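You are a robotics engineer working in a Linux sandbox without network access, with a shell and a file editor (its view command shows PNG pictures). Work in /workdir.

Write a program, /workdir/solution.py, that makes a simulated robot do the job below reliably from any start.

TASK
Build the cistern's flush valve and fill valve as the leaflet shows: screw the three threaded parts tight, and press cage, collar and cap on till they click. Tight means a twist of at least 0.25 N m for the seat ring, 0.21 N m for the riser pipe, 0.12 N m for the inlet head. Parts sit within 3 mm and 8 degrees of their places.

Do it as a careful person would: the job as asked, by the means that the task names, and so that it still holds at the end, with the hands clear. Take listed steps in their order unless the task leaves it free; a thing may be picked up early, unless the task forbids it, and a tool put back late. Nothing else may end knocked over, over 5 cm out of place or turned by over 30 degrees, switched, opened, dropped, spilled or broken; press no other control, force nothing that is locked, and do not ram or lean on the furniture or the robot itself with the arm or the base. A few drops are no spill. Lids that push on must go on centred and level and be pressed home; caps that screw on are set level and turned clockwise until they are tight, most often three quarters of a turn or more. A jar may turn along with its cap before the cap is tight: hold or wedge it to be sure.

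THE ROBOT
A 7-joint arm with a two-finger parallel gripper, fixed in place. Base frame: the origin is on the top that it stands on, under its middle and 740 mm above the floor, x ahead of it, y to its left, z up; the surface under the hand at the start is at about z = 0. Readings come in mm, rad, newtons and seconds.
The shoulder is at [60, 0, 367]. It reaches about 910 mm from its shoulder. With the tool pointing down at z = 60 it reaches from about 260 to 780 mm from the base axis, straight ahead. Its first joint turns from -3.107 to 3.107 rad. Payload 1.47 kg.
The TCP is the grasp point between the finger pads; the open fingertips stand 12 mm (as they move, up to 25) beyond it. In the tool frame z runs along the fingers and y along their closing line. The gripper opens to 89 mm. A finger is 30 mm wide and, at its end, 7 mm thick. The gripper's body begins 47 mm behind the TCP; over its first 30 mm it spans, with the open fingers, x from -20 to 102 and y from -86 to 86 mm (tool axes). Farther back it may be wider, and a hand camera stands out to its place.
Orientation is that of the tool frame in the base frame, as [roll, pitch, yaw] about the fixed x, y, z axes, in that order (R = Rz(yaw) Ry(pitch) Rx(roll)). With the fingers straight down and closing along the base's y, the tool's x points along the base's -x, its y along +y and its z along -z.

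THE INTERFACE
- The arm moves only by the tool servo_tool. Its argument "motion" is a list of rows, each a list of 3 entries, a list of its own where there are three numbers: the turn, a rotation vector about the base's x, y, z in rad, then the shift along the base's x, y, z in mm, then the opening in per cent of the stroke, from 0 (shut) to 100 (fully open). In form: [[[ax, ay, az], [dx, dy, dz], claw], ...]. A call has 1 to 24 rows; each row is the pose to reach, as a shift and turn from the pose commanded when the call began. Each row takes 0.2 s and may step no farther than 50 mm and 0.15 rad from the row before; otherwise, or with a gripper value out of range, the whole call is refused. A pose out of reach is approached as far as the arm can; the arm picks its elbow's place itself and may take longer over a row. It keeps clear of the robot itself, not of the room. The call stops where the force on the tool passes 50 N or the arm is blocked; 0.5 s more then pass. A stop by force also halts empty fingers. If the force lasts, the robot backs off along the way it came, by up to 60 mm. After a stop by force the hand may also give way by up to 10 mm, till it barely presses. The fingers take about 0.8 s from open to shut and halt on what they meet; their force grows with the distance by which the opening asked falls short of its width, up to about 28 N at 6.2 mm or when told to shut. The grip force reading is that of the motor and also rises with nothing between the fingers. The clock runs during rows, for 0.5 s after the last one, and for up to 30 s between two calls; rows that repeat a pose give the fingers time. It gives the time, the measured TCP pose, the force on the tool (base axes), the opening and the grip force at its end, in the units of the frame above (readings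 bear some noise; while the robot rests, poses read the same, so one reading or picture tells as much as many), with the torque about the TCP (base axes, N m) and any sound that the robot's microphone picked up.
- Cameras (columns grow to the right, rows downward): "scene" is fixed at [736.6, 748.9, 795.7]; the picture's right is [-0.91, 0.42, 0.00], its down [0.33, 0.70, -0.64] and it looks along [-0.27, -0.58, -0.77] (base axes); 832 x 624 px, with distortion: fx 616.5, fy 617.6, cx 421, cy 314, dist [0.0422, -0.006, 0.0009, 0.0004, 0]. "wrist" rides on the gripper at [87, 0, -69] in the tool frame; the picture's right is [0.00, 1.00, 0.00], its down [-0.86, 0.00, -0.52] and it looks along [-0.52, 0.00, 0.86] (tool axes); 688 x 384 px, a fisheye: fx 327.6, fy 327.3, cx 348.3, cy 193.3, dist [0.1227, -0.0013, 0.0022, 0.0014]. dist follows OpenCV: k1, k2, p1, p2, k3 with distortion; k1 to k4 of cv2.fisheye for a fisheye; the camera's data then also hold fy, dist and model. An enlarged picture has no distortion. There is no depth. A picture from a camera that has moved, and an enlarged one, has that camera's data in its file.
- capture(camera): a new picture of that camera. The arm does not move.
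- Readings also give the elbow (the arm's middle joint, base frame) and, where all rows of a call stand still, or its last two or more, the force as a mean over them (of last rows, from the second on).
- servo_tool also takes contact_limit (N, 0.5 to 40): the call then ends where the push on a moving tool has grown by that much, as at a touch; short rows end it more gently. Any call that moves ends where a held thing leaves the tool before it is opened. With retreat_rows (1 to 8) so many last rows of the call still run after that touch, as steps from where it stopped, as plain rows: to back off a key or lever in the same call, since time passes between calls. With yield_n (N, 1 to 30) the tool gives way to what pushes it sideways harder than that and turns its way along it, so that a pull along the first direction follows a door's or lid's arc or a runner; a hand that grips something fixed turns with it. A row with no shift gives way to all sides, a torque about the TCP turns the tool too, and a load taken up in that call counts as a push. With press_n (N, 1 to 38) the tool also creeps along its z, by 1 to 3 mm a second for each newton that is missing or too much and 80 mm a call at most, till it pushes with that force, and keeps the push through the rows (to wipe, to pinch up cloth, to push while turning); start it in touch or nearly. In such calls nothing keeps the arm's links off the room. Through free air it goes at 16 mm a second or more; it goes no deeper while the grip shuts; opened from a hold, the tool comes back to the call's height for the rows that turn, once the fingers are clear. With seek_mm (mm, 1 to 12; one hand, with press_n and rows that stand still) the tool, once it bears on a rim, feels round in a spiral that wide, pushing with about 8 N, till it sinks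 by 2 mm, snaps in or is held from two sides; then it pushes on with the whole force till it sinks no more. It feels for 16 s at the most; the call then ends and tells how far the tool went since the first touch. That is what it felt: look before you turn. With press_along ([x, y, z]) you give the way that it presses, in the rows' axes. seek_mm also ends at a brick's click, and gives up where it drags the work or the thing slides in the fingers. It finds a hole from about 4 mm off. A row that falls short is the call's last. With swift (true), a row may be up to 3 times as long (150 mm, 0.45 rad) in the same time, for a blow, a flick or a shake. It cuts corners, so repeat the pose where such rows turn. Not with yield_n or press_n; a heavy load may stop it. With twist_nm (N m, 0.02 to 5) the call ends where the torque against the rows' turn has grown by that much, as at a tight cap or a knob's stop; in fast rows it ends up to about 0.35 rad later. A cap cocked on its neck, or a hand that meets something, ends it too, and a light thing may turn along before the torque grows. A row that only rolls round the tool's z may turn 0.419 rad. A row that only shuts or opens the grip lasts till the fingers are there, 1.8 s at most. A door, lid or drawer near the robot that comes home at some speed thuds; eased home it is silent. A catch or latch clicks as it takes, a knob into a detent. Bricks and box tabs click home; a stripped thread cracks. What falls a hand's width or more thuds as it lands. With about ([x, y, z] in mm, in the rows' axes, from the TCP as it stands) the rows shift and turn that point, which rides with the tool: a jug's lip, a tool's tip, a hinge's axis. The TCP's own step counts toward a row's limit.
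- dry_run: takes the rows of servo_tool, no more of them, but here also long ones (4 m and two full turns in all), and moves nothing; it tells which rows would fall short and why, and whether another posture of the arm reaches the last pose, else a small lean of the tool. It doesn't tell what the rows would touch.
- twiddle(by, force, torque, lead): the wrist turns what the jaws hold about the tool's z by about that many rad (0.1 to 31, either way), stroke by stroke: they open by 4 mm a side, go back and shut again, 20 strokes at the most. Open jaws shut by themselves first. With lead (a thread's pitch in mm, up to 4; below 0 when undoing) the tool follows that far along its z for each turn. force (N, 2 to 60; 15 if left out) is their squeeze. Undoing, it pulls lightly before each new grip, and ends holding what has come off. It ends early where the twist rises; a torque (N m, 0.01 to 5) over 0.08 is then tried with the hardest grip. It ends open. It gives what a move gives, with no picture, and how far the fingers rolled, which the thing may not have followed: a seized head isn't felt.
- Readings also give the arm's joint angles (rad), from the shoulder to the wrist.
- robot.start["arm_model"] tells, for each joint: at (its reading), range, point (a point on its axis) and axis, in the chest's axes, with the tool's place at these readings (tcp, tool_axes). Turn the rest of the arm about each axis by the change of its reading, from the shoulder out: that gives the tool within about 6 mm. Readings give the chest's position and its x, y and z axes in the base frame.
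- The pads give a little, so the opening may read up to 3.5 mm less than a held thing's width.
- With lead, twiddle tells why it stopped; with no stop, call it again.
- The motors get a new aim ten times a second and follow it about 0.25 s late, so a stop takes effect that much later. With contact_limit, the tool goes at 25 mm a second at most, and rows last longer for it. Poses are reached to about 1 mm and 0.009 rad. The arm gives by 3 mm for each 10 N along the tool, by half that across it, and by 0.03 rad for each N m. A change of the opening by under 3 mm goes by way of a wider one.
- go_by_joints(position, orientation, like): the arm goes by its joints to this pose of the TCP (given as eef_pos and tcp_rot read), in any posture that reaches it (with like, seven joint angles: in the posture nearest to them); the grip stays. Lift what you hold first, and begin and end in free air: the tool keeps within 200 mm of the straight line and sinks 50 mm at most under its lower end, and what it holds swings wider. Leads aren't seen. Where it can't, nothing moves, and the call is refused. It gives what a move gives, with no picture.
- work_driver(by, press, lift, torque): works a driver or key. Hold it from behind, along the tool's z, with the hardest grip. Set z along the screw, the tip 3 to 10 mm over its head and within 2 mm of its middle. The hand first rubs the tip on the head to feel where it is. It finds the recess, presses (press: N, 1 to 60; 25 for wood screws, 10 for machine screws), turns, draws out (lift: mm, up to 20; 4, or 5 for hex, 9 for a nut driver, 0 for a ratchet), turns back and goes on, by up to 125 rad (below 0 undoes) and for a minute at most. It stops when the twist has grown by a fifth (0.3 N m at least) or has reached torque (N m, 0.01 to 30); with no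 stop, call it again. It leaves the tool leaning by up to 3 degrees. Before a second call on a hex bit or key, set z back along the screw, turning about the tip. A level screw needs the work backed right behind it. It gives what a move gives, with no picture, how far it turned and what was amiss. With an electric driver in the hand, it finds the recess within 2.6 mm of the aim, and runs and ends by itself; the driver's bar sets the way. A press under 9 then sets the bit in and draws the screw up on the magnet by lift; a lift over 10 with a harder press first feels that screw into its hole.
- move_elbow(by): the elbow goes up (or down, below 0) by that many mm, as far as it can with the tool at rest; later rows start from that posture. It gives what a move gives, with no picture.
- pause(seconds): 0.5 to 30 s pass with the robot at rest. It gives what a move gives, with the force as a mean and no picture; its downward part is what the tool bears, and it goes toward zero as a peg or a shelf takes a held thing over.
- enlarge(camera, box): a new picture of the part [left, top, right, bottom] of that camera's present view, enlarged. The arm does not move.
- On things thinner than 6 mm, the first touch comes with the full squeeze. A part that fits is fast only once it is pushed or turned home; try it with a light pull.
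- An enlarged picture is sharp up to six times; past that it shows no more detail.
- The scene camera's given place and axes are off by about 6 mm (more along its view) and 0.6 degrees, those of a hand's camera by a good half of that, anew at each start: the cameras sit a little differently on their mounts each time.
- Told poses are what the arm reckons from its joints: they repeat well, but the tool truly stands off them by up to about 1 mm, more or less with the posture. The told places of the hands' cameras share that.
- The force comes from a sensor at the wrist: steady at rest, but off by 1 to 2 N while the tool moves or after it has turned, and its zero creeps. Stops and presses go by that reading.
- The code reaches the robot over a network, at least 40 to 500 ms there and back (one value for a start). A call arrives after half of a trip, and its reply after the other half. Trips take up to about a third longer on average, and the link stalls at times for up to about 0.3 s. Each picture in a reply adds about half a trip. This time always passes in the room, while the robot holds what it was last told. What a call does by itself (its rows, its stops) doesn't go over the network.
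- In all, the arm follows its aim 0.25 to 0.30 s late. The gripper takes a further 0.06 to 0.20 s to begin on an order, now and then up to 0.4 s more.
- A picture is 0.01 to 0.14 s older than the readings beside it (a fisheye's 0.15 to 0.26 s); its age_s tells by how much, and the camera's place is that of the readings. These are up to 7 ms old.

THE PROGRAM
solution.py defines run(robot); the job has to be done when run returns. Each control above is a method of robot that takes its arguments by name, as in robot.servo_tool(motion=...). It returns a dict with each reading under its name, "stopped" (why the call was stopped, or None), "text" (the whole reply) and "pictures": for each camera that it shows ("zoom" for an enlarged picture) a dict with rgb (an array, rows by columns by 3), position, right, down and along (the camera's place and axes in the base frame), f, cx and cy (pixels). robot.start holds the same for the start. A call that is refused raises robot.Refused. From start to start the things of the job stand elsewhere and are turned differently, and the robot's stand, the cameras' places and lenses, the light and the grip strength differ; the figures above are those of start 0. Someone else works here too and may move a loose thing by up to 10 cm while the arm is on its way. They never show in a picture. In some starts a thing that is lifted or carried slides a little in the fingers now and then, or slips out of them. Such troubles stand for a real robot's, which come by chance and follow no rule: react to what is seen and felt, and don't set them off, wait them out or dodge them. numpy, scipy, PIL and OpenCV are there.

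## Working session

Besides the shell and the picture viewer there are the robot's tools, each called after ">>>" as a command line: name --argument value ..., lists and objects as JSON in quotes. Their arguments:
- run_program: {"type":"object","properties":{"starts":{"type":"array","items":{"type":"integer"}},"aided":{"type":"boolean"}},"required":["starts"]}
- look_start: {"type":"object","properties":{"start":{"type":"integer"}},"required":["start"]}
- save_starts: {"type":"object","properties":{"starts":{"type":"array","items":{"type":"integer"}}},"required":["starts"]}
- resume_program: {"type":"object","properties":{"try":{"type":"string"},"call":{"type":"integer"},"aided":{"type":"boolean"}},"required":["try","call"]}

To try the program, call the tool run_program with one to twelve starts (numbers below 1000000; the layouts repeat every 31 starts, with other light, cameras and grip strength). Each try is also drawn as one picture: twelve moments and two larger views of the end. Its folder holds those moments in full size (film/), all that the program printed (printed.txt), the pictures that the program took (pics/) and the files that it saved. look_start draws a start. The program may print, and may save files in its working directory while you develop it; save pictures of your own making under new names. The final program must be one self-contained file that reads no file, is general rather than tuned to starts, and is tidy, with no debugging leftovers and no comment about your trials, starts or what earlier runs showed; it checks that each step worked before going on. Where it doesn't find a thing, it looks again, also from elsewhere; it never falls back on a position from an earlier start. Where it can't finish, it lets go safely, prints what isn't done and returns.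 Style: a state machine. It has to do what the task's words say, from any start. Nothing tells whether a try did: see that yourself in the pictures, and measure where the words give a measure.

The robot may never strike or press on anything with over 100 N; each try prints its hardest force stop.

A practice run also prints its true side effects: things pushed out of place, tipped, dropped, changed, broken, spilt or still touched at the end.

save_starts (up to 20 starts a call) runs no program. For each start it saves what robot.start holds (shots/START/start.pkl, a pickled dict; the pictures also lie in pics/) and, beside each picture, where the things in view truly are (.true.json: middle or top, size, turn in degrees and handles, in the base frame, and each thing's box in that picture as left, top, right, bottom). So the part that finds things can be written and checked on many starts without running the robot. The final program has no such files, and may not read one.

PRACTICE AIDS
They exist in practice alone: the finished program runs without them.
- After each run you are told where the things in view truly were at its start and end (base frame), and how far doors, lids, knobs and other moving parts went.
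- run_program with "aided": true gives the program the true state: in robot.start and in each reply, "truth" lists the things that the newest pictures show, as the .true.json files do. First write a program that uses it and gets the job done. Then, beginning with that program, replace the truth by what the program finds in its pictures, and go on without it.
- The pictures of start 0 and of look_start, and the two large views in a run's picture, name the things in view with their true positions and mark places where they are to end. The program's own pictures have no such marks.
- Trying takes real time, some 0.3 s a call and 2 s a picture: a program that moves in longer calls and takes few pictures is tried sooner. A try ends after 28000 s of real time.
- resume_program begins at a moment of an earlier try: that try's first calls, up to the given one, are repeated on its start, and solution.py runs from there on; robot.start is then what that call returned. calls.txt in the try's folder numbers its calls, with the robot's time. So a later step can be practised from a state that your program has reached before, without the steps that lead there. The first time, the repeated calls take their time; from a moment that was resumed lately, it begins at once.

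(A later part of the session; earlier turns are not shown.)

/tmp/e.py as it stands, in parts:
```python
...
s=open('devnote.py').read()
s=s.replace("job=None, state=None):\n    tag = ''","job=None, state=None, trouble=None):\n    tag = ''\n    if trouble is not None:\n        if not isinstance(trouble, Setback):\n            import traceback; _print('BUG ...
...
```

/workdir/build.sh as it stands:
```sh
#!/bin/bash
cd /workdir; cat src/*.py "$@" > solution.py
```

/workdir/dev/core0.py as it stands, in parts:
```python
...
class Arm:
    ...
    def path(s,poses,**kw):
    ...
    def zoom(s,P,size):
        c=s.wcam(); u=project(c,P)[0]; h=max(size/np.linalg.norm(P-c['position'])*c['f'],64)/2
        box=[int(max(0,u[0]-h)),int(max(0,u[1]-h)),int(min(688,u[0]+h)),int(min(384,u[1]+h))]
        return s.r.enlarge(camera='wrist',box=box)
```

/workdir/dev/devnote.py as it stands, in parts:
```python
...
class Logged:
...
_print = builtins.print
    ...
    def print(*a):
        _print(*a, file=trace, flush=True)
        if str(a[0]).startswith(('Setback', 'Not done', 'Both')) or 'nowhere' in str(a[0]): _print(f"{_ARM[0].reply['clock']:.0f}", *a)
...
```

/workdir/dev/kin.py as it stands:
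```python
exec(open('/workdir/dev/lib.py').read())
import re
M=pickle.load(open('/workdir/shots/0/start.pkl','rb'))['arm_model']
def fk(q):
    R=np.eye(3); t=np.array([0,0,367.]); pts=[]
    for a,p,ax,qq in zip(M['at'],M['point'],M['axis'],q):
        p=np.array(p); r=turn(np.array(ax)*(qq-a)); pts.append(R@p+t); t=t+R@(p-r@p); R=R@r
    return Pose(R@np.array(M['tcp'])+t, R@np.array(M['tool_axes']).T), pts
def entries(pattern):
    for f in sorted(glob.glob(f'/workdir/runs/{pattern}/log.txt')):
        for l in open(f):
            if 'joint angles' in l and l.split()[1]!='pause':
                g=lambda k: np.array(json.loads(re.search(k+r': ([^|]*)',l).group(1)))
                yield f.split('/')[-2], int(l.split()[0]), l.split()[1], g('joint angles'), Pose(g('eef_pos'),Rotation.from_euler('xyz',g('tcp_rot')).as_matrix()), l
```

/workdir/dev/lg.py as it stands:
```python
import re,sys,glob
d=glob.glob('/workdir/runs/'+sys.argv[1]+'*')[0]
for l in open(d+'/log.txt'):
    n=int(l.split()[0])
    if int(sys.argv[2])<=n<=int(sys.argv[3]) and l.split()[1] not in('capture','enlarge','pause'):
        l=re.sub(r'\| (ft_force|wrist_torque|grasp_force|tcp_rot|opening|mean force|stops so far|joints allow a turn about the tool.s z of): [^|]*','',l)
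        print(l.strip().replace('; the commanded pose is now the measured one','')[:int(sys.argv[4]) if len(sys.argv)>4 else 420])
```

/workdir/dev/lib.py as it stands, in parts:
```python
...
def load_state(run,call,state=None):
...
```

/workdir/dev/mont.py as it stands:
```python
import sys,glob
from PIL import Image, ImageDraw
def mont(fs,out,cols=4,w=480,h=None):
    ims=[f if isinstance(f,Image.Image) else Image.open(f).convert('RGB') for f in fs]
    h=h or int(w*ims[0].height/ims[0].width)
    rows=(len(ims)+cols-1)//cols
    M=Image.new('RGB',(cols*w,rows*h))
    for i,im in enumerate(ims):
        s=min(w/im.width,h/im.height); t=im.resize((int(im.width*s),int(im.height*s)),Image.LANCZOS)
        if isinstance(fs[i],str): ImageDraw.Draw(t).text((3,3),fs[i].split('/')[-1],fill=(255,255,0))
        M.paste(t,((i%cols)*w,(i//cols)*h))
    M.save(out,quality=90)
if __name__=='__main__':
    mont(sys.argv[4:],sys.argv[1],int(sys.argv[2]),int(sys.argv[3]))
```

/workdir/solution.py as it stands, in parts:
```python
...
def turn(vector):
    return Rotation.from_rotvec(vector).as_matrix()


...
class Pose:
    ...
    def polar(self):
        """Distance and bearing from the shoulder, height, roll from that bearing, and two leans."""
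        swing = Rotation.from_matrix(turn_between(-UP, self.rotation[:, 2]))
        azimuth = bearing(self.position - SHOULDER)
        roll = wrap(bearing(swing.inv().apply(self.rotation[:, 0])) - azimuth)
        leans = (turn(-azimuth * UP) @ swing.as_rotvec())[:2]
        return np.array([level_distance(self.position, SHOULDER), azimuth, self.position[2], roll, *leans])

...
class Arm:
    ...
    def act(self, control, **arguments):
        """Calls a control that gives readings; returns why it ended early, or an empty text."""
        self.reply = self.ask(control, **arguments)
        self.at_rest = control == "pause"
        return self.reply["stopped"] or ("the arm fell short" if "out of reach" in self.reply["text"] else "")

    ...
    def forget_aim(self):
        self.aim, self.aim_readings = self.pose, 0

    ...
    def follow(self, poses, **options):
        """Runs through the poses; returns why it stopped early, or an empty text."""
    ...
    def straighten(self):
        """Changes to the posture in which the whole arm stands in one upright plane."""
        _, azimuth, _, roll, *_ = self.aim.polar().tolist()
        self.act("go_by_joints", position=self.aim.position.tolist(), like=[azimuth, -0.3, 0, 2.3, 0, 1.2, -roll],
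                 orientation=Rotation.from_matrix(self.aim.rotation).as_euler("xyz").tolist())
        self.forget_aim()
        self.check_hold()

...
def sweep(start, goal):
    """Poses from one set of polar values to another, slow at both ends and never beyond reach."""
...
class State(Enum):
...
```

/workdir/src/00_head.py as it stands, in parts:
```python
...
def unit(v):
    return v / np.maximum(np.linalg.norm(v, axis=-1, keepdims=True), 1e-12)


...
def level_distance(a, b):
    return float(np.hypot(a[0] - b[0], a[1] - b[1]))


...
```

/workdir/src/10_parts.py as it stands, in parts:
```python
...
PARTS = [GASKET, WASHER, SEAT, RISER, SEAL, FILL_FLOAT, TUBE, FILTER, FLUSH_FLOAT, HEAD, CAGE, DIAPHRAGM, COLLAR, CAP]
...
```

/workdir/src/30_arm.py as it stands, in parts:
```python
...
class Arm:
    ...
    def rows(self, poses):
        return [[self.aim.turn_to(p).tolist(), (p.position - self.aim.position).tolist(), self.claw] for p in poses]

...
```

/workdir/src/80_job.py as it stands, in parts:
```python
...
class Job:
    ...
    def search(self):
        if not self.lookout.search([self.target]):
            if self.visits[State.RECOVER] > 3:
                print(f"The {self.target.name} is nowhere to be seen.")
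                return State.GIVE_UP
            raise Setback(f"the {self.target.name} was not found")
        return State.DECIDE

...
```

View /tmp/m.png

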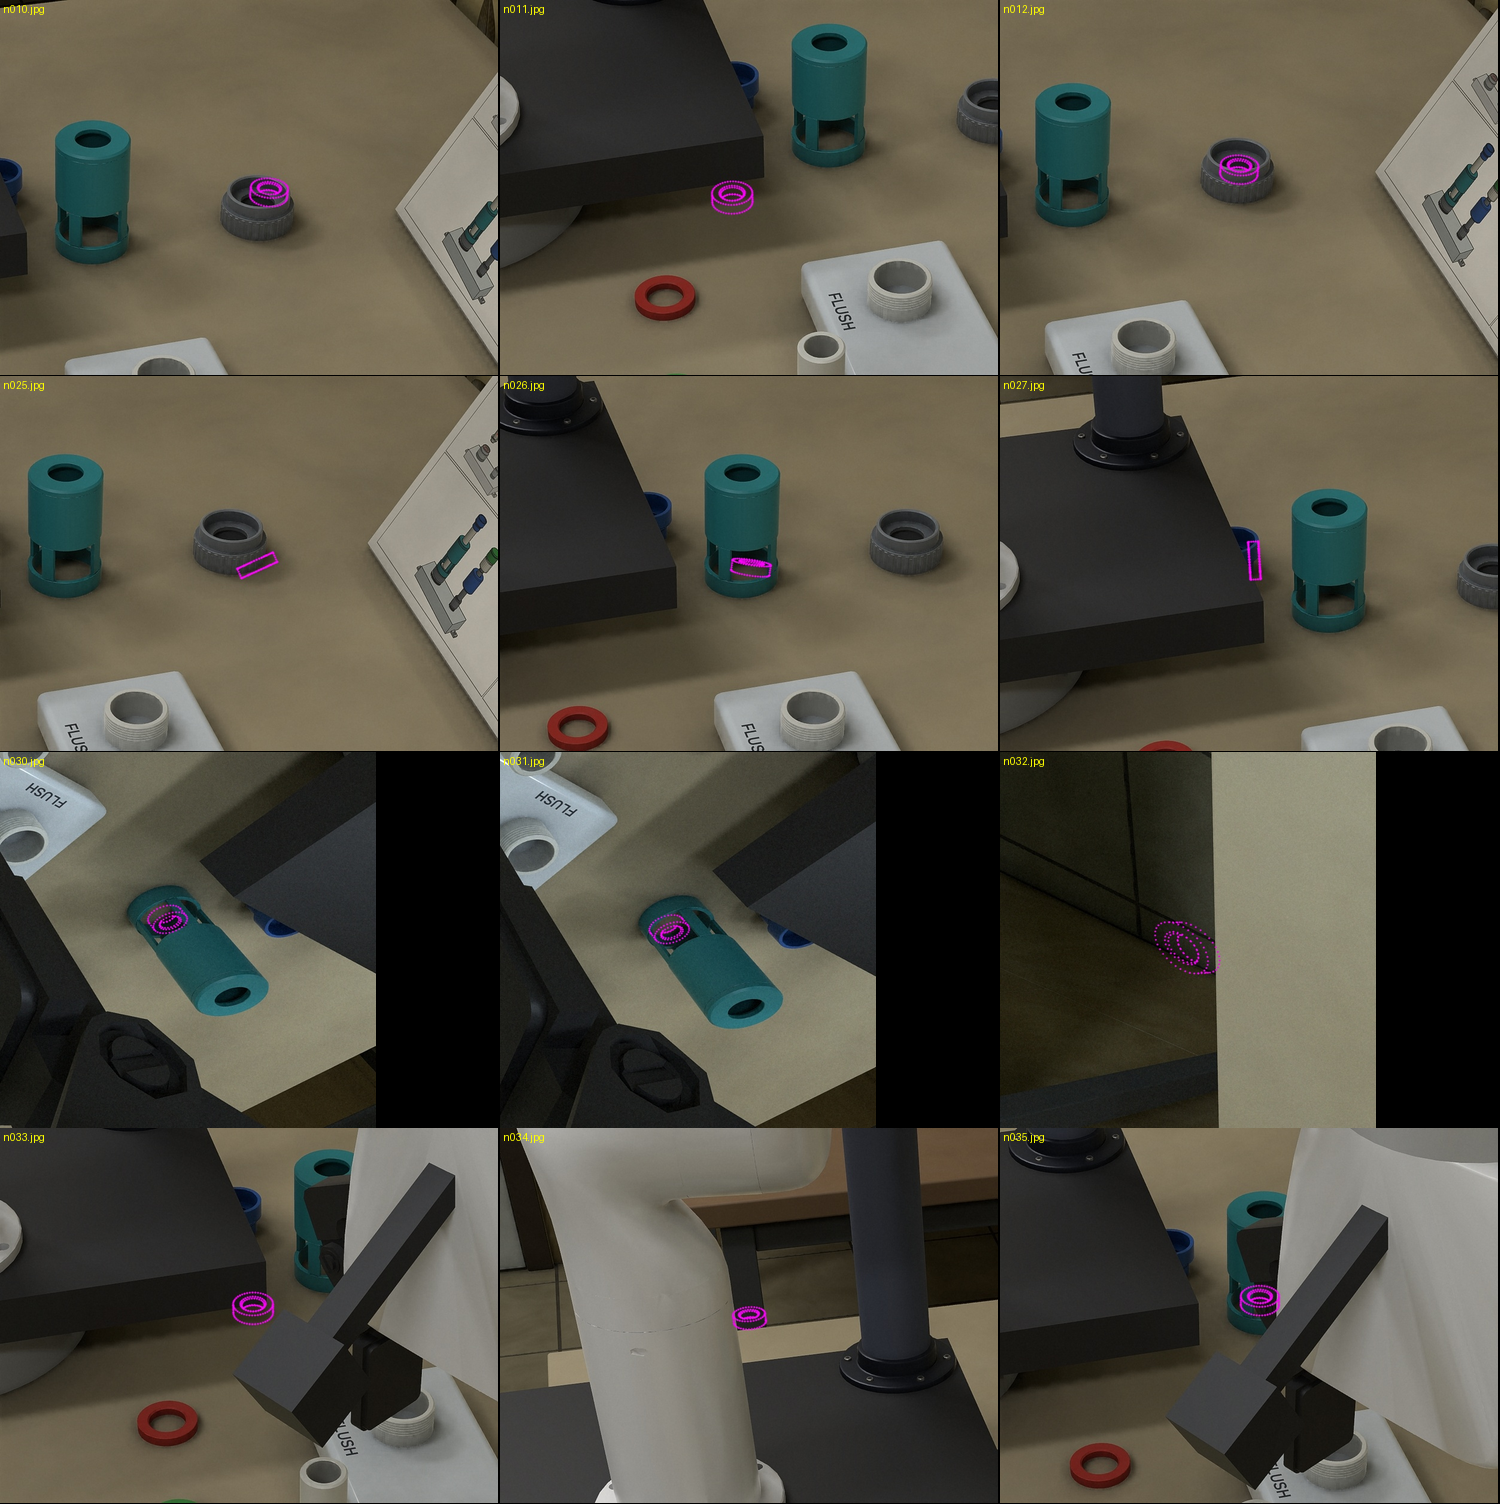

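```bash
cd /workdir/runs/036_start173; grep -n -E "capture" log.txt | head -12 | cut -c1-60; ls pics | grep -v json | grep -v zoom | head -14; python3 ../../dev/mont.py /tmp/m.png 2 760 n036.jpg n063.jpg $(ls pics/*wrist.png | sed -n '2p;5p;6p') $(ls pics/*scene.png | sed -n 3p)
```

```text
1:1 capture {'camera': 'scene'} -> 
7:7 capture {'camera': 'wrist'} -> 
24:24 capture {'camera': 'scene'} -> 
49:49 capture {'camera': 'wrist'} -> 
53:53 capture {'camera': 'scene'} -> 
64:64 capture {'camera': 'wrist'} -> 
65:65 capture {'camera': 'scene'} -> 
74:74 capture {'camera': 'wrist'} -> 
90:90 capture {'camera': 'wrist'} -> 
111:111 capture {'camera': 'wrist'} -> 
133:133 capture {'camera': 'wrist'} -> 
137:137 capture {'camera': 'wrist'} -> 
000_scene.png
000_wrist.png
001_scene.png
008_wrist.png
028_scene.png
058_wrist.png
063_scene.png
077_wrist.png
078_scene.png
089_wrist.png
108_wrist.png
133_wrist.png
158_wrist.png
162_wrist.png
```

View /tmp/m.png

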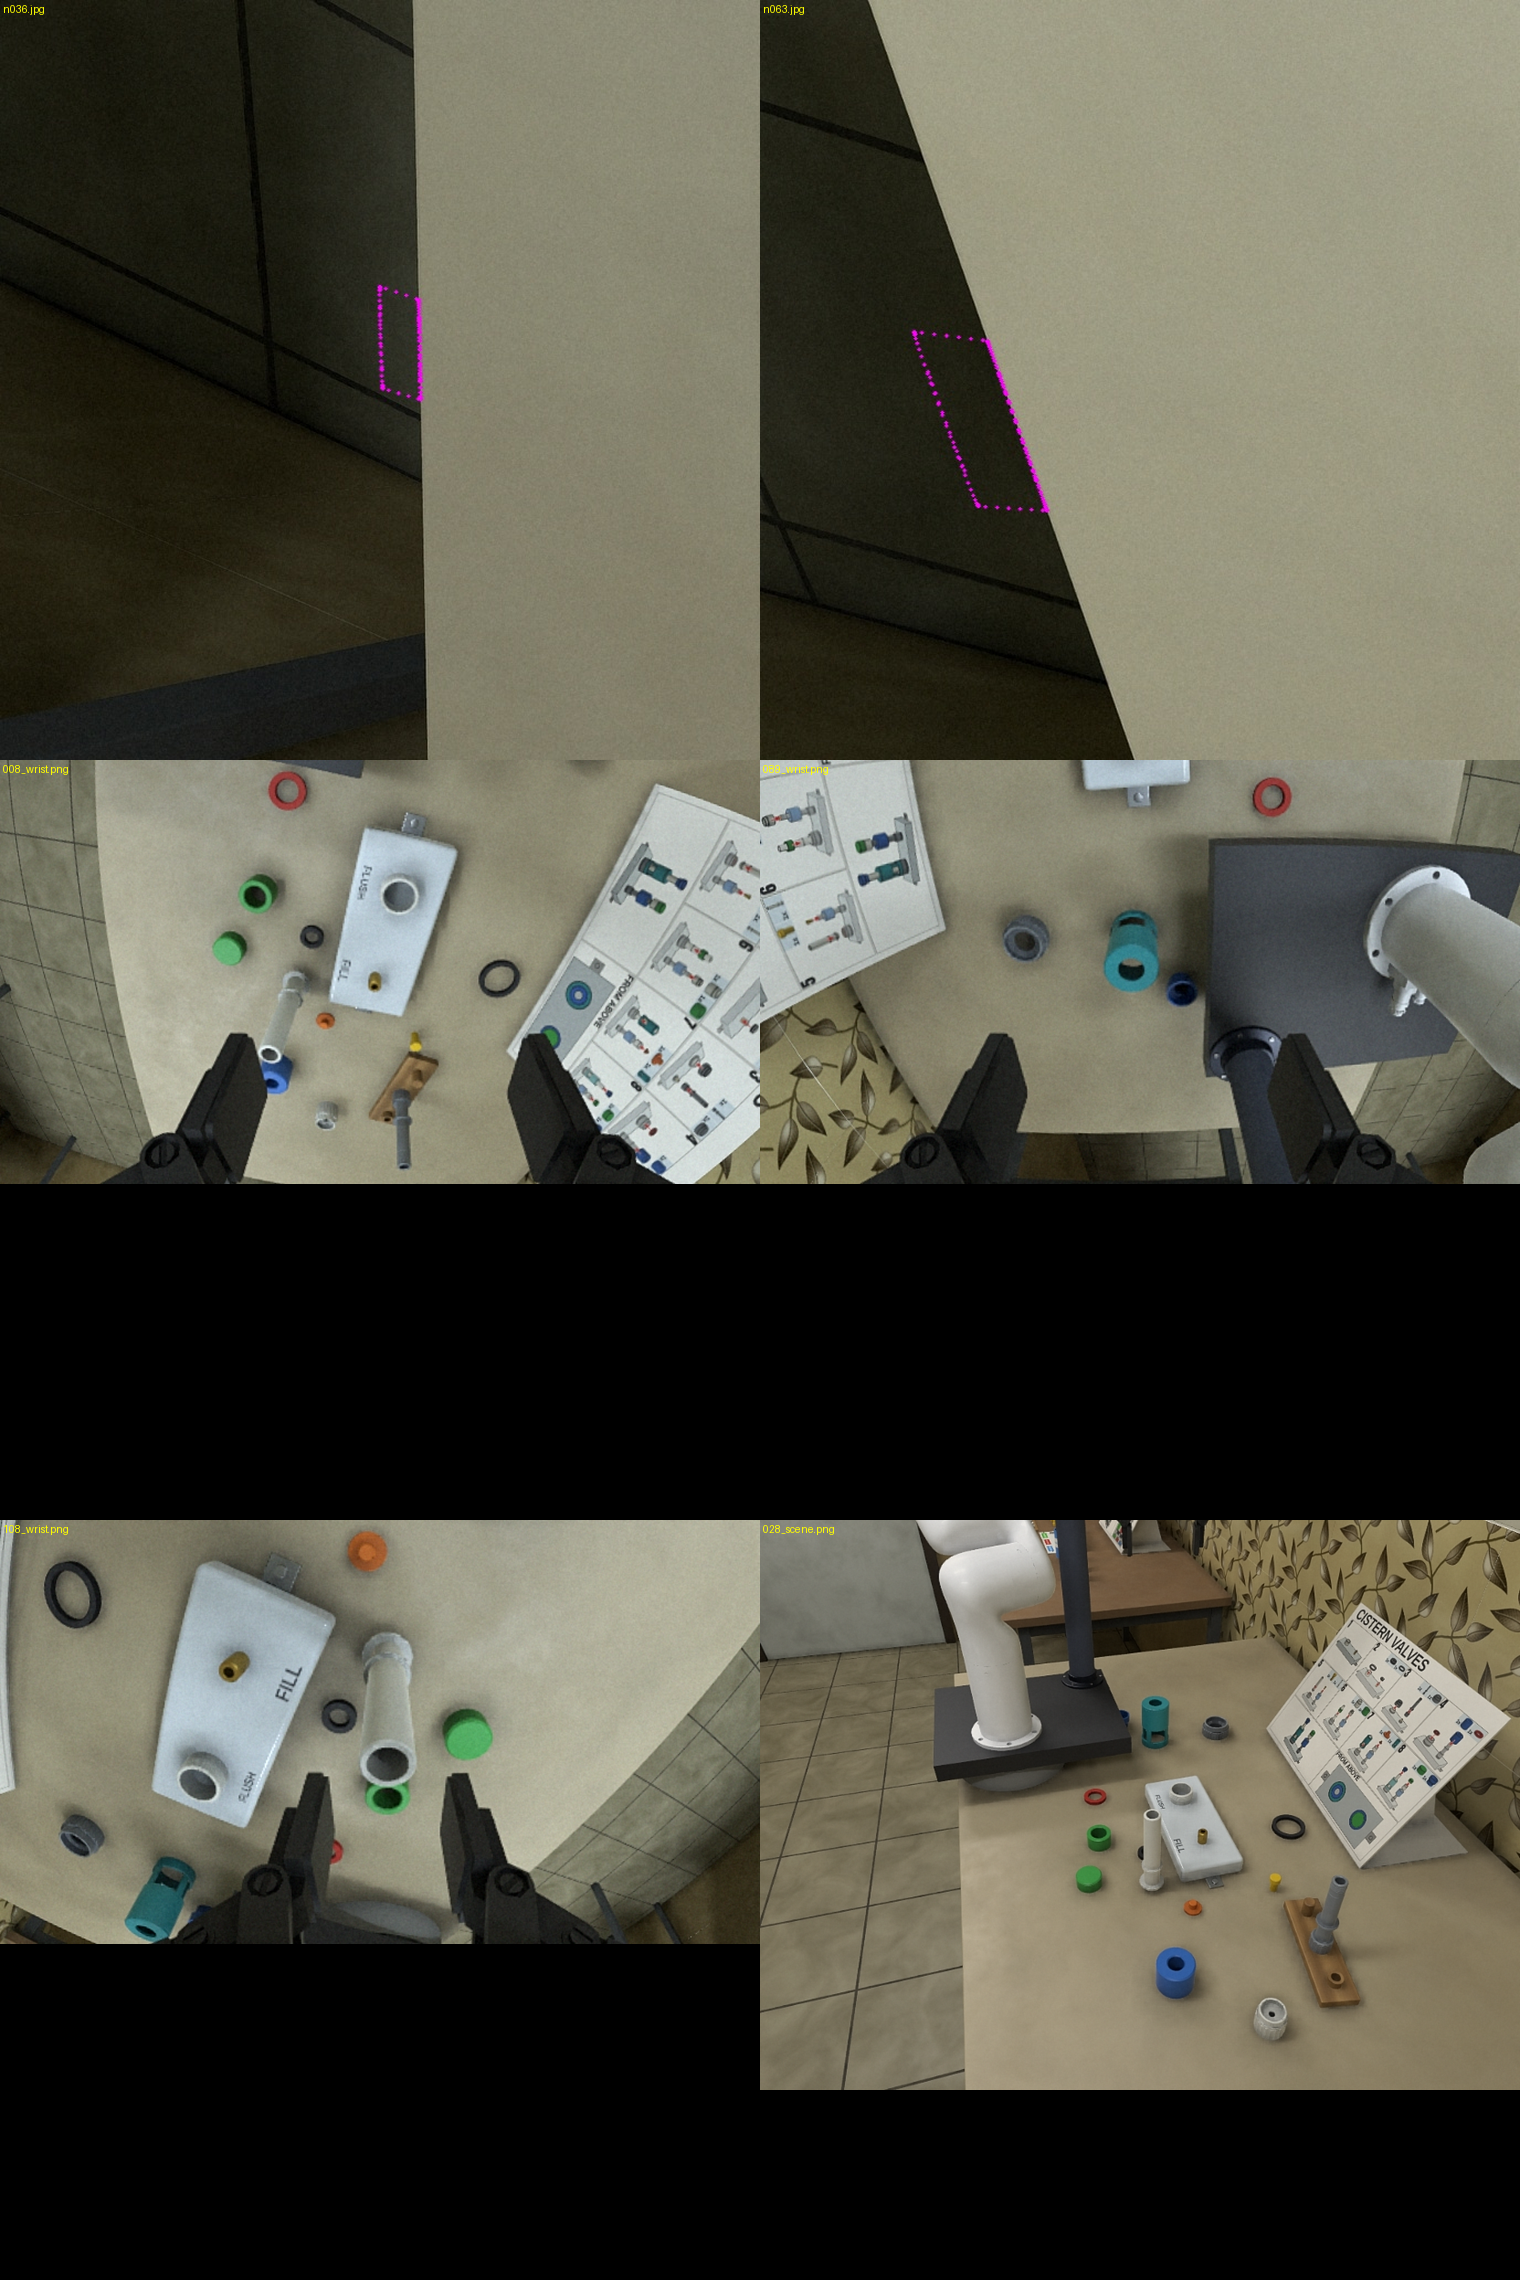

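```bash
cd /workdir; cat > dev/mkident.py <<'E'
exec(open('/workdir/dev/lib.py').read())
import re
N={s.name:s for s in PARTS}; D=[]
for d in sorted(glob.glob('/workdir/runs/02[3-6]*')+glob.glob('/workdir/runs/03[356]*')):
    run=d.split('/')[-1]
    if not os.path.exists(d+'/states.pkl'): continue
    zooms=sorted(glob.glob(d+'/pics/*zoom.png'),key=lambda f:int(f.split('/')[-1].split('_')[0]))
    L=open(d+'/trace.txt').read().splitlines(); mounts={'scene':np.zeros(6),'wrist':np.zeros(6)}; rows=[]; gripped=[]; bal=None
    for l in L:
        m=re.search(r'mount (\w+) \[([^\]]*)\] \[([^\]]*)\]',l)
        if m: mounts[m[1]]=np.r_[np.array(m[2].split(),float),np.array(m[3].split(),float)/1000]
        m=re.search(r'===== SURVEY.* call (\d+)',l)
        if m and bal is None:
            try: bal=load_state(run,int(m[1])).lookout.cameras.balances
            except Exception as e: print(run,e)
        m=re.search(r'identify (\w+) .*? [\d.]+ (\(\(.*\)\)) \[([^\]]*)\] \[([^\]]*)\]\s+<n(\d+)>',l)
        if m and bal and int(m[5])<=len(zooms):
            name,q=max(re.findall(r'\(([a-z ]+), ([\d.]+)\)',m[2]),key=lambda x:float(x[1]))
            rows.append(dict(run=run,n=int(m[5]),cam=m[1],name=name,q=float(q),mid=np.array(m[3].split(),float),axis=unit(np.array(m[4].split(),float)),pic=zooms[int(m[5])-1],mount=mounts[m[1]],bal=bal[m[1]]))
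        if ' gripped ' in l and rows: gripped.append(rows[-1])
    for r in rows:
        r['ok']=any(g['name']==r['name'] and level_distance(g['mid'],r['mid'])<25 for g in gripped)
    D+=[r for r in rows if r['q']>0.38]
pickle.dump(D,open('/workdir/dev/ident.pkl','wb'))
print(len(D),sum(r['ok'] for r in D),sum(r['axis'][2]<0.99 for r in D), sum(r['axis'][2]<0.99 and r['ok'] for r in D))
E
python3 dev/mkident.py; sed -n 44,135p src/10_parts.py
```

```text
2216 1859 177 67
class Thing:
    """A shape at a place: its middle, and the direction from its foot to its top."""
    shape: Shape
    middle: np.ndarray
    axis: np.ndarray
    quality: float = 0.0

    @staticmethod
    def standing(shape, point, foot_z=0.0):
        return Thing(shape, at_height(point, foot_z + shape.height / 2), UP)

    def point(self, height):
        return self.middle + self.axis * (height - self.shape.height / 2)

    @property
    def foot(self):
        return self.point(0.0)

    @property
    def top(self):
        return self.point(self.shape.height)

    @property
    def lowest(self):
        return self.middle[2] - self.shape.depth_below_middle(self.axis)

    @property
    def highest(self):
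        return self.middle[2] + self.shape.depth_below_middle(-self.axis)

    @property
    def lean(self):
        return angle_between(self.axis, UP)

    def settled(self):
        """The thing after it has been let go on the table."""
        if self.lean < self.shape.safe_lean + UPRIGHT:
            return Thing.standing(self.shape, self.foot)
        slope = min(self.shape.lying_slopes(), key=lambda angle: abs(np.sin(angle) - self.axis[2]))
        axis = np.cos(slope) * heading(bearing(self.axis)) + np.sin(slope) * UP
        return Thing(self.shape, at_height(self.middle, self.shape.depth_below_middle(axis)), axis)

    def moved(self, shift, rotation=np.eye(3)):
        return Thing(self.shape, rotation @ self.middle + shift, rotation @ self.axis, self.quality)

    def pivoted(self, rotation, pivot):
        return self.moved(pivot - rotation @ pivot, rotation)

    def revolve(self, radii, heights, angles):
        local = np.stack(np.broadcast_arrays(radii * np.cos(angles), radii * np.sin(angles), heights), -1)
        return local.reshape(-1, 3) @ frame_about(self.axis).T + self.foot

    def hides(self, points, eye):
        frame = frame_about(self.axis)
        start, way = (points - self.foot) @ frame, unit(eye - points) @ frame
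        skip = np.maximum(((self.middle - points) @ frame * way).sum(1) - self.shape.size / 2, 0.0)
        steps = skip[:, None] + np.arange(0.4, self.shape.size, max(0.6, self.shape.size / 120))
        return self.shape.holds(start[:, None] + way[:, None] * steps[..., None]).any(1)

    def edges(self, eye, spacing):
        """Points and tangents of the rims and flanks that can be seen from the eye."""
        local = (eye - self.foot) @ frame_about(self.axis)
        away = np.hypot(local[0], local[1])
        points, tangents = [], []
        for (r, z), (next_r, next_z) in self.shape.sides():
            if r == 0:
                continue
            rim = self.revolve(r, z, np.linspace(0, 2 * np.pi, int(2 * np.pi * r / spacing) + 4, False))
            points.append(rim)
            tangents.append(np.cross(self.axis, rim - self.foot) / r)
            if next_r == r and next_z - z > 2.5 and away > r:
                grazing = bearing(local) + np.array([[-1], [1]]) * np.arccos(r / away)
                flank = self.revolve(r, np.arange(z + 0.5, next_z, 0.7 * spacing), grazing)
                points.append(flank)
                tangents.append(np.tile(self.axis, (len(flank), 1)))
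        points, tangents = np.concatenate(points), np.concatenate(tangents)
        seen = ~self.hides(points, eye)
        return points[seen], tangents[seen]

    def distance(self, points):
        """From points to the outside of the thing, its bore counted as filled."""
        along = (points - self.foot) @ self.axis
        across = np.sqrt(np.maximum(((points - self.foot) ** 2).sum(-1) - along ** 2, 0.0))
        nearest = np.inf
        for (r, z), (next_r, next_z) in self.shape.sides():
            if next_z - z > 2.5:
                low = 0.0 if z < 2.5 else z
                high = self.shape.height if next_z > self.shape.height - 2.5 else next_z
                gaps = np.stack([across - max(r, next_r), np.maximum(low - along, along - high)], -1)
                nearest = np.minimum(nearest, signed_length(gaps))
        return nearest
```

>>> resume_program --try "036_start179" --call 480

```text
start 179: the program ran to its end; ended at 745 s after 8 calls; force stops 0; side effects: cv filter is still touched; picture: runs/037_start179/film.png
truly, at the start (base frame, mm): outlet gasket middle [475.0, 343.0, 4.0], turned -48.0 degrees; flush seal middle [591.0, 160.0, 4.0], turned -162.0 degrees; overflow tube middle [297.0, -110.0, 23.0], turned 6.0 degrees; flush float middle [538.0, 48.0, 13.0], turned 46.0 degrees; inlet washer middle [286.0, 229.0, 4.0], turned -18.0 degrees; fill float middle [435.0, -44.0, 22.0], turned -128.0 degrees; inlet filter middle [78.0, -296.0, 15.0], turned 132.0 degrees; diaphragm middle [257.0, -255.0, 8.0], turned -10.0 degrees; seat ring middle [330.0, 286.0, 14.0], turned 43.0 degrees; guide cage middle [598.0, 322.0, 47.0], turned -140.0 degrees; overflow collar middle [617.0, 483.0, 14.0], turned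 24.0 degrees; riser pipe middle [350.0, -163.0, 81.0], turned -145.0 degrees; inlet head middle [322.0, 178.0, 19.0], turned 122.0 degrees; head cap middle [221.0, 24.0, 11.0], turned 139.0 degrees
truly, at the end (base frame, mm): outlet gasket middle [450.0, 123.0, 34.0], turned -71.0 degrees; flush seal middle [450.0, 123.0, 59.0], turned -162.0 degrees; overflow tube middle [449.0, 123.0, 128.0], turned 169.0 degrees; flush float middle [538.0, 48.0, 13.0], turned 46.0 degrees; inlet washer middle [368.0, 42.0, 34.0], turned -60.0 degrees; fill float middle [368.0, 43.0, 116.0], turned -114.0 degrees; inlet filter middle [120.0, -401.0, 360.0], turned -151.0 degrees; diaphragm middle [257.0, -255.0, 8.0], turned -10.0 degrees; seat ring middle [449.0, 124.0, 52.0], turned 76.0 degrees; guide cage middle [598.0, 322.0, 47.0], turned -140.0 degrees; overflow collar middle [481.0, 439.0, 14.0], turned 29.0 degrees; riser pipe middle [368.0, 42.0, 105.0], turned -46.0 degrees; inlet head middle [322.0, 178.0, 19.0], turned 122.0 degrees; head cap middle [180.0, -281.0, 11.0], turned 65.0 degrees
405.37557893884036 0 480 0 it found no way there; nothing moved 0.5642001628875732
505.37557893884036 0 390 0 it found no way there; nothing moved 0.9035241603851318
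325.37557893884036 0 390 0 it found no way there; nothing moved 0.5294151306152344
405.37557893884036 0.4 390 0 it found no way there; nothing moved 0.9592387676239014
405.37557893884036 -0.4 390 0 it found no way there; nothing moved 0.6898887157440186
405.37557893884036 0 390 1.5 it found no way there; nothing moved 0.6472570896148682
405.37557893884036 0 390 -1.5 it found no way there; nothing moved 0.6197137832641602
744 Not done: the inlet filter.
744 Not done: the flush float.
744 Not done: the inlet head.
744 Not done: the guide cage.
744 Not done: the diaphragm.
744 Not done: the overflow collar.
744 Not done: the head cap.
```

```bash
cd /workdir; cat > dev/hj.py <<'E'


def hook(job):
    arm = job.arm
    M = arm.robot.start.get("arm_model"); _print('model', M is not None)
    M = {'at': [1.69681, -0.76184, -1.58493, 2.07712, -0.83357, 1.20236, -2.65726], 'point': [[60.0, 0.0, 0.0], [60.0, 0.0, 0.0], [85.4, -200.6, 212.0], [137.6, -194.6, 211.5], [463.9, -88.3, 137.1], [463.9, -88.3, 137.1], [531.3, -53.0, 40.2]], 'axis': [[0.0, 0.0, 1.0], [-0.9921, -0.1257, 0.0], [0.0868, -0.6848, 0.7235], [-0.077, 0.7195, 0.6902], [0.8266, 0.4332, -0.3594], [-0.4645, 0.8856, -0.0009], [0.0012, -0.0004, -1.0]], 'tcp': [531.5, -53.1, -109.6], 'tool_axes': [[-1.0, 0.0012, -0.0012], [0.0012, 1.0, -0.0004], [0.0012, -0.0004, -1.0]]}
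    def fk(q):
        R=np.eye(3); t=np.array([0,0,367.])
        for a,p,ax,qq in zip(M['at'],M['point'],M['axis'],q):
            p=np.array(p); r=turn(np.array(ax)*(qq-a)); t=t+R@(p-r@p); R=R@r
        return Pose(R@np.array(M['tcp'])+t, R@np.array(M['tool_axes']).T)
    arm.act("pause", seconds=0.5); arm.forget_aim()
    d, az, z, roll, *_ = arm.aim.polar().tolist()
    a = np.array(arm.reply["joint angles"]); b = np.array([az, -0.3, 0, 2.15, 0, 1.27, -roll])
    for s in (0.25, 0.5, 0.75, 1):
        q = a + s * (b - a); p = fk(q)
        try:
            arm.act("go_by_joints", position=p.position.tolist(), like=q.tolist(), orientation=Rotation.from_matrix(p.rotation).as_euler("xyz").tolist())
            _print(s, q.round(2), p.polar().round(2), 'OK', arm.reply['joint angles'], arm.reply['clock'], arm.reply['stopped'])
        except arm.robot.Refused as e:
            _print(s, q.round(2), p.polar().round(2), e)
    return State.END
E
./build.sh dev/devnote.py dev/resume.py dev/hj.py; python3 -m py_compile solution.py
```

```text
(no output)
```

>>> resume_program --try "036_start179" --call 480

```text
start 179: the program ran to its end; ended at 747 s after 5 calls; force stops 0; side effects: cv filter is still touched; picture: runs/038_start179/film.png
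truly, at the start (base frame, mm): outlet gasket middle [475.0, 343.0, 4.0], turned -48.0 degrees; flush seal middle [591.0, 160.0, 4.0], turned -162.0 degrees; overflow tube middle [297.0, -110.0, 23.0], turned 6.0 degrees; flush float middle [538.0, 48.0, 13.0], turned 46.0 degrees; inlet washer middle [286.0, 229.0, 4.0], turned -18.0 degrees; fill float middle [435.0, -44.0, 22.0], turned -128.0 degrees; inlet filter middle [78.0, -296.0, 15.0], turned 132.0 degrees; diaphragm middle [257.0, -255.0, 8.0], turned -10.0 degrees; seat ring middle [330.0, 286.0, 14.0], turned 43.0 degrees; guide cage middle [598.0, 322.0, 47.0], turned -140.0 degrees; overflow collar middle [617.0, 483.0, 14.0], turned 24.0 degrees; riser pipe middle [350.0, -163.0, 81.0], turned -145.0 degrees; inlet head middle [322.0, 178.0, 19.0], turned 122.0 degrees; head cap middle [221.0, 24.0, 11.0], turned 139.0 degrees
truly, at the end (base frame, mm): outlet gasket middle [450.0, 123.0, 34.0], turned -71.0 degrees; flush seal middle [450.0, 123.0, 59.0], turned -162.0 degrees; overflow tube middle [449.0, 123.0, 128.0], turned 169.0 degrees; flush float middle [538.0, 48.0, 13.0], turned 46.0 degrees; inlet washer middle [368.0, 42.0, 34.0], turned -60.0 degrees; fill float middle [368.0, 43.0, 116.0], turned -114.0 degrees; inlet filter middle [76.0, -616.0, 414.0], turned -175.0 degrees; diaphragm middle [257.0, -255.0, 8.0], turned -10.0 degrees; seat ring middle [449.0, 124.0, 52.0], turned 76.0 degrees; guide cage middle [598.0, 322.0, 47.0], turned -140.0 degrees; overflow collar middle [481.0, 439.0, 14.0], turned 29.0 degrees; riser pipe middle [368.0, 42.0, 105.0], turned -46.0 degrees; inlet head middle [322.0, 178.0, 19.0], turned 122.0 degrees; head cap middle [180.0, -281.0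, 11.0], turned 65.0 degrees
model True
0.25 [-2.04  0.31  0.93  1.69  1.99 -0.76 -2.03] [ 5.9386e+02 -1.5300e+00  4.3430e+02 -1.3000e-01 -2.5000e-01 -8.5000e-01] OK [-2.021, 0.304, 0.901, 1.688, 2.005, -0.761, -2.039] 745.4 None
0.5 [-1.84  0.1   0.62  1.85  1.33 -0.08 -1.35] [ 6.6554e+02 -1.3800e+00  5.3734e+02  8.0000e-02  1.1000e-01 -1.2200e+00] it found no way there; nothing moved
0.75 [-1.63 -0.1   0.31  2.    0.66  0.59 -0.68] [ 5.9017e+02 -1.2400e+00  4.8644e+02  1.7000e-01  3.0000e-01 -7.4000e-01] it found no way there; nothing moved
1 [-1.42 -0.3   0.    2.15  0.    1.27  0.  ] [ 3.9555e+02 -1.4200e+00  3.9757e+02 -0.0000e+00  0.0000e+00 -2.0000e-02] it found no way there; nothing moved
745 Not done: the inlet filter.
745 Not done: the flush float.
745 Not done: the inlet head.
745 Not done: the guide cage.
745 Not done: the diaphragm.
745 Not done: the overflow collar.
745 Not done: the head cap.
```

```bash
cd /workdir; grep -B3 -A1 straighten runs/025_start19/trace.txt | cut -c1-150; python3 - <<'E'
s=open('/workdir/dev/hj.py').read()
i=s.index('    a = np.array(arm.reply')
s=s[:i]+'''    for az2 in (-1.9, -0.8, 0.0, 0.8, 1.4):
        first = arm.aim.polar()
        _print(arm.follow(sweep(first, np.array([400, az2, 420, 0, 0, 0.]))), arm.reply['joint angles'])
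        try:
            arm.straighten(); _print(az2, 'OK', arm.reply['joint angles']); break
        except arm.robot.Refused as e:
            _print(az2, e)
    return State.END
'''
open('/workdir/dev/hj2.py','w').write(s)
E
./build.sh dev/devnote.py dev/resume.py dev/hj2.py; python3 -m py_compile solution.py
```

```text
  65.9 ===== RECOVER inlet head inlet head call 63 real 118 cpu 15
  69.6 ===== DECIDE inlet head inlet head call 65 real 120 cpu 15
  69.6 ===== SEARCH inlet head inlet head call 65 real 120 cpu 15
  69.6 straighten (-1.97, 0.53, 2.04, 2.53, 2.56, -0.95, -2.13) [233.03 -0.24 239.7 -0.26 0 -0] [311.04 -0.31 240 -0.2 0 0] 
  81.0 identify wrist inlet head 0.38 ((inlet head, 0.79)) [316.08 -68.93 18.5] [0.000 0.000 -1.000]  <n027>
--
 128.0 ===== DECIDE inlet head inlet head call 99 real 195 cpu 24
 128.0 ===== PICK inlet head inlet head call 99 real 195 cpu 24
 128.0 grip ([356.04 0.64 33.17 0.5 -0.31 0.57], -0.65, -3.11, True, 31.20, 54.00, 45.50) 
 128.0 straighten (0.93, 0.30, -0.63, 2.88, 2.23, 1.04, -2.99) [328.38 0.6 89.53 0.55 0.48 -0.79] [395.04 0.7 90.84 0.45 -0.28 0.59] 
 141.6 refresh outlet gasket None 
```

>>> resume_program --try "036_start179" --call 480

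```text
start 179: the program ran to its end; ended at 758 s after 11 calls; force stops 0; side effects: cv filter is still touched; picture: runs/039_start179/film.png
truly, at the start (base frame, mm): outlet gasket middle [475.0, 343.0, 4.0], turned -48.0 degrees; flush seal middle [591.0, 160.0, 4.0], turned -162.0 degrees; overflow tube middle [297.0, -110.0, 23.0], turned 6.0 degrees; flush float middle [538.0, 48.0, 13.0], turned 46.0 degrees; inlet washer middle [286.0, 229.0, 4.0], turned -18.0 degrees; fill float middle [435.0, -44.0, 22.0], turned -128.0 degrees; inlet filter middle [78.0, -296.0, 15.0], turned 132.0 degrees; diaphragm middle [257.0, -255.0, 8.0], turned -10.0 degrees; seat ring middle [330.0, 286.0, 14.0], turned 43.0 degrees; guide cage middle [598.0, 322.0, 47.0], turned -140.0 degrees; overflow collar middle [617.0, 483.0, 14.0], turned 24.0 degrees; riser pipe middle [350.0, -163.0, 81.0], turned -145.0 degrees; inlet head middle [322.0, 178.0, 19.0], turned 122.0 degrees; head cap middle [221.0, 24.0, 11.0], turned 139.0 degrees
truly, at the end (base frame, mm): outlet gasket middle [450.0, 123.0, 34.0], turned -71.0 degrees; flush seal middle [450.0, 123.0, 59.0], turned -162.0 degrees; overflow tube middle [449.0, 123.0, 128.0], turned 169.0 degrees; flush float middle [538.0, 48.0, 13.0], turned 46.0 degrees; inlet washer middle [368.0, 42.0, 34.0], turned -60.0 degrees; fill float middle [368.0, 43.0, 116.0], turned -114.0 degrees; inlet filter middle [128.0, 394.0, 390.0], turned 10.0 degrees; diaphragm middle [257.0, -255.0, 8.0], turned -10.0 degrees; seat ring middle [449.0, 124.0, 52.0], turned 76.0 degrees; guide cage middle [598.0, 322.0, 47.0], turned -140.0 degrees; overflow collar middle [481.0, 439.0, 14.0], turned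 29.0 degrees; riser pipe middle [368.0, 42.0, 105.0], turned -46.0 degrees; inlet head middle [322.0, 178.0, 19.0], turned 122.0 degrees; head cap middle [180.0, -281.0, 11.0], turned 65.0 degrees
model True
 [-2.686, 0.452, 1.169, 1.464, 2.728, -1.503, -2.763]
-1.9 it found no way there; nothing moved
 [-1.677, 0.531, 1.358, 1.496, 2.623, -1.52, -2.67]
-0.8 it found no way there; nothing moved
 [-0.883, 0.588, 1.428, 1.494, 2.559, -1.557, -2.616]
0.0 it found no way there; nothing moved
 [-0.099, 0.63, 1.492, 1.503, 2.513, -1.578, -2.58]
0.8 it found no way there; nothing moved
 [0.503, 0.648, 1.51, 1.503, 2.492, -1.588, -2.555]
1.4 it found no way there; nothing moved
757 Not done: the inlet filter.
757 Not done: the flush float.
757 Not done: the inlet head.
757 Not done: the guide cage.
757 Not done: the diaphragm.
757 Not done: the overflow collar.
757 Not done: the head cap.
```

```bash
cd /workdir; python3 - <<'E'
s=open('/workdir/dev/hj.py').read()
i=s.index('    for s in (0.25')
s=s[:i]+'''    P = [fk(a + s * (b - a)) for s in np.linspace(0, 1, 41)[1:]]
    for k in range(0, 40, 8):
        _print(arm.follow(P[k:k+8]), arm.reply['joint angles'], (a + (k+8)/40 * (b - a)).round(2))
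    return State.END
'''
open('/workdir/dev/hj2.py','w').write(s)
E
./build.sh dev/devnote.py dev/resume.py dev/hj2.py; python3 -m py_compile solution.py
```

```text
(no output)
```

>>> resume_program --try "036_start179" --call 480

```text
start 179: the program ran to its end; ended at 756 s after 6 calls; force stops 0; side effects: cv filter is still touched; picture: runs/040_start179/film.png
truly, at the start (base frame, mm): outlet gasket middle [475.0, 343.0, 4.0], turned -48.0 degrees; flush seal middle [591.0, 160.0, 4.0], turned -162.0 degrees; overflow tube middle [297.0, -110.0, 23.0], turned 6.0 degrees; flush float middle [538.0, 48.0, 13.0], turned 46.0 degrees; inlet washer middle [286.0, 229.0, 4.0], turned -18.0 degrees; fill float middle [435.0, -44.0, 22.0], turned -128.0 degrees; inlet filter middle [78.0, -296.0, 15.0], turned 132.0 degrees; diaphragm middle [257.0, -255.0, 8.0], turned -10.0 degrees; seat ring middle [330.0, 286.0, 14.0], turned 43.0 degrees; guide cage middle [598.0, 322.0, 47.0], turned -140.0 degrees; overflow collar middle [617.0, 483.0, 14.0], turned 24.0 degrees; riser pipe middle [350.0, -163.0, 81.0], turned -145.0 degrees; inlet head middle [322.0, 178.0, 19.0], turned 122.0 degrees; head cap middle [221.0, 24.0, 11.0], turned 139.0 degrees
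truly, at the end (base frame, mm): outlet gasket middle [450.0, 123.0, 34.0], turned -71.0 degrees; flush seal middle [450.0, 123.0, 59.0], turned -162.0 degrees; overflow tube middle [449.0, 123.0, 128.0], turned 169.0 degrees; flush float middle [538.0, 48.0, 13.0], turned 46.0 degrees; inlet washer middle [368.0, 42.0, 34.0], turned -60.0 degrees; fill float middle [368.0, 43.0, 116.0], turned -114.0 degrees; inlet filter middle [118.0, -392.0, 368.0], turned -151.0 degrees; diaphragm middle [257.0, -255.0, 8.0], turned -10.0 degrees; seat ring middle [449.0, 124.0, 52.0], turned 76.0 degrees; guide cage middle [598.0, 322.0, 47.0], turned -140.0 degrees; overflow collar middle [481.0, 439.0, 14.0], turned 29.0 degrees; riser pipe middle [368.0, 42.0, 105.0], turned -46.0 degrees; inlet head middle [322.0, 178.0, 19.0], turned 122.0 degrees; head cap middle [180.0, -281.0, 11.0], turned 65.0 degrees
model True
 [-2.068, 0.346, 0.969, 1.653, 2.147, -0.895, -2.183] [-2.08  0.35  0.99  1.66  2.13 -0.89 -2.16]
 [-1.957, 0.185, 0.785, 1.817, 1.504, -0.365, -1.534] [-1.92  0.18  0.74  1.79  1.59 -0.35 -1.62]
 [-1.843, 0.024, 0.585, 1.908, 1.058, 0.187, -1.075] [-1.75  0.02  0.49  1.91  1.06  0.19 -1.08]
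 [-1.878, -0.154, 0.515, 2.023, 0.595, 0.752, -0.585] [-1.59 -0.14  0.25  2.03  0.53  0.73 -0.54]
 [-2.087, -0.365, 0.564, 2.147, 0.206, 1.29, -0.182] [-1.42 -0.3   0.    2.15  0.    1.27  0.  ]
756 Not done: the inlet filter.
756 Not done: the flush float.
756 Not done: the inlet head.
756 Not done: the guide cage.
756 Not done: the diaphragm.
756 Not done: the overflow collar.
756 Not done: the head cap.
```

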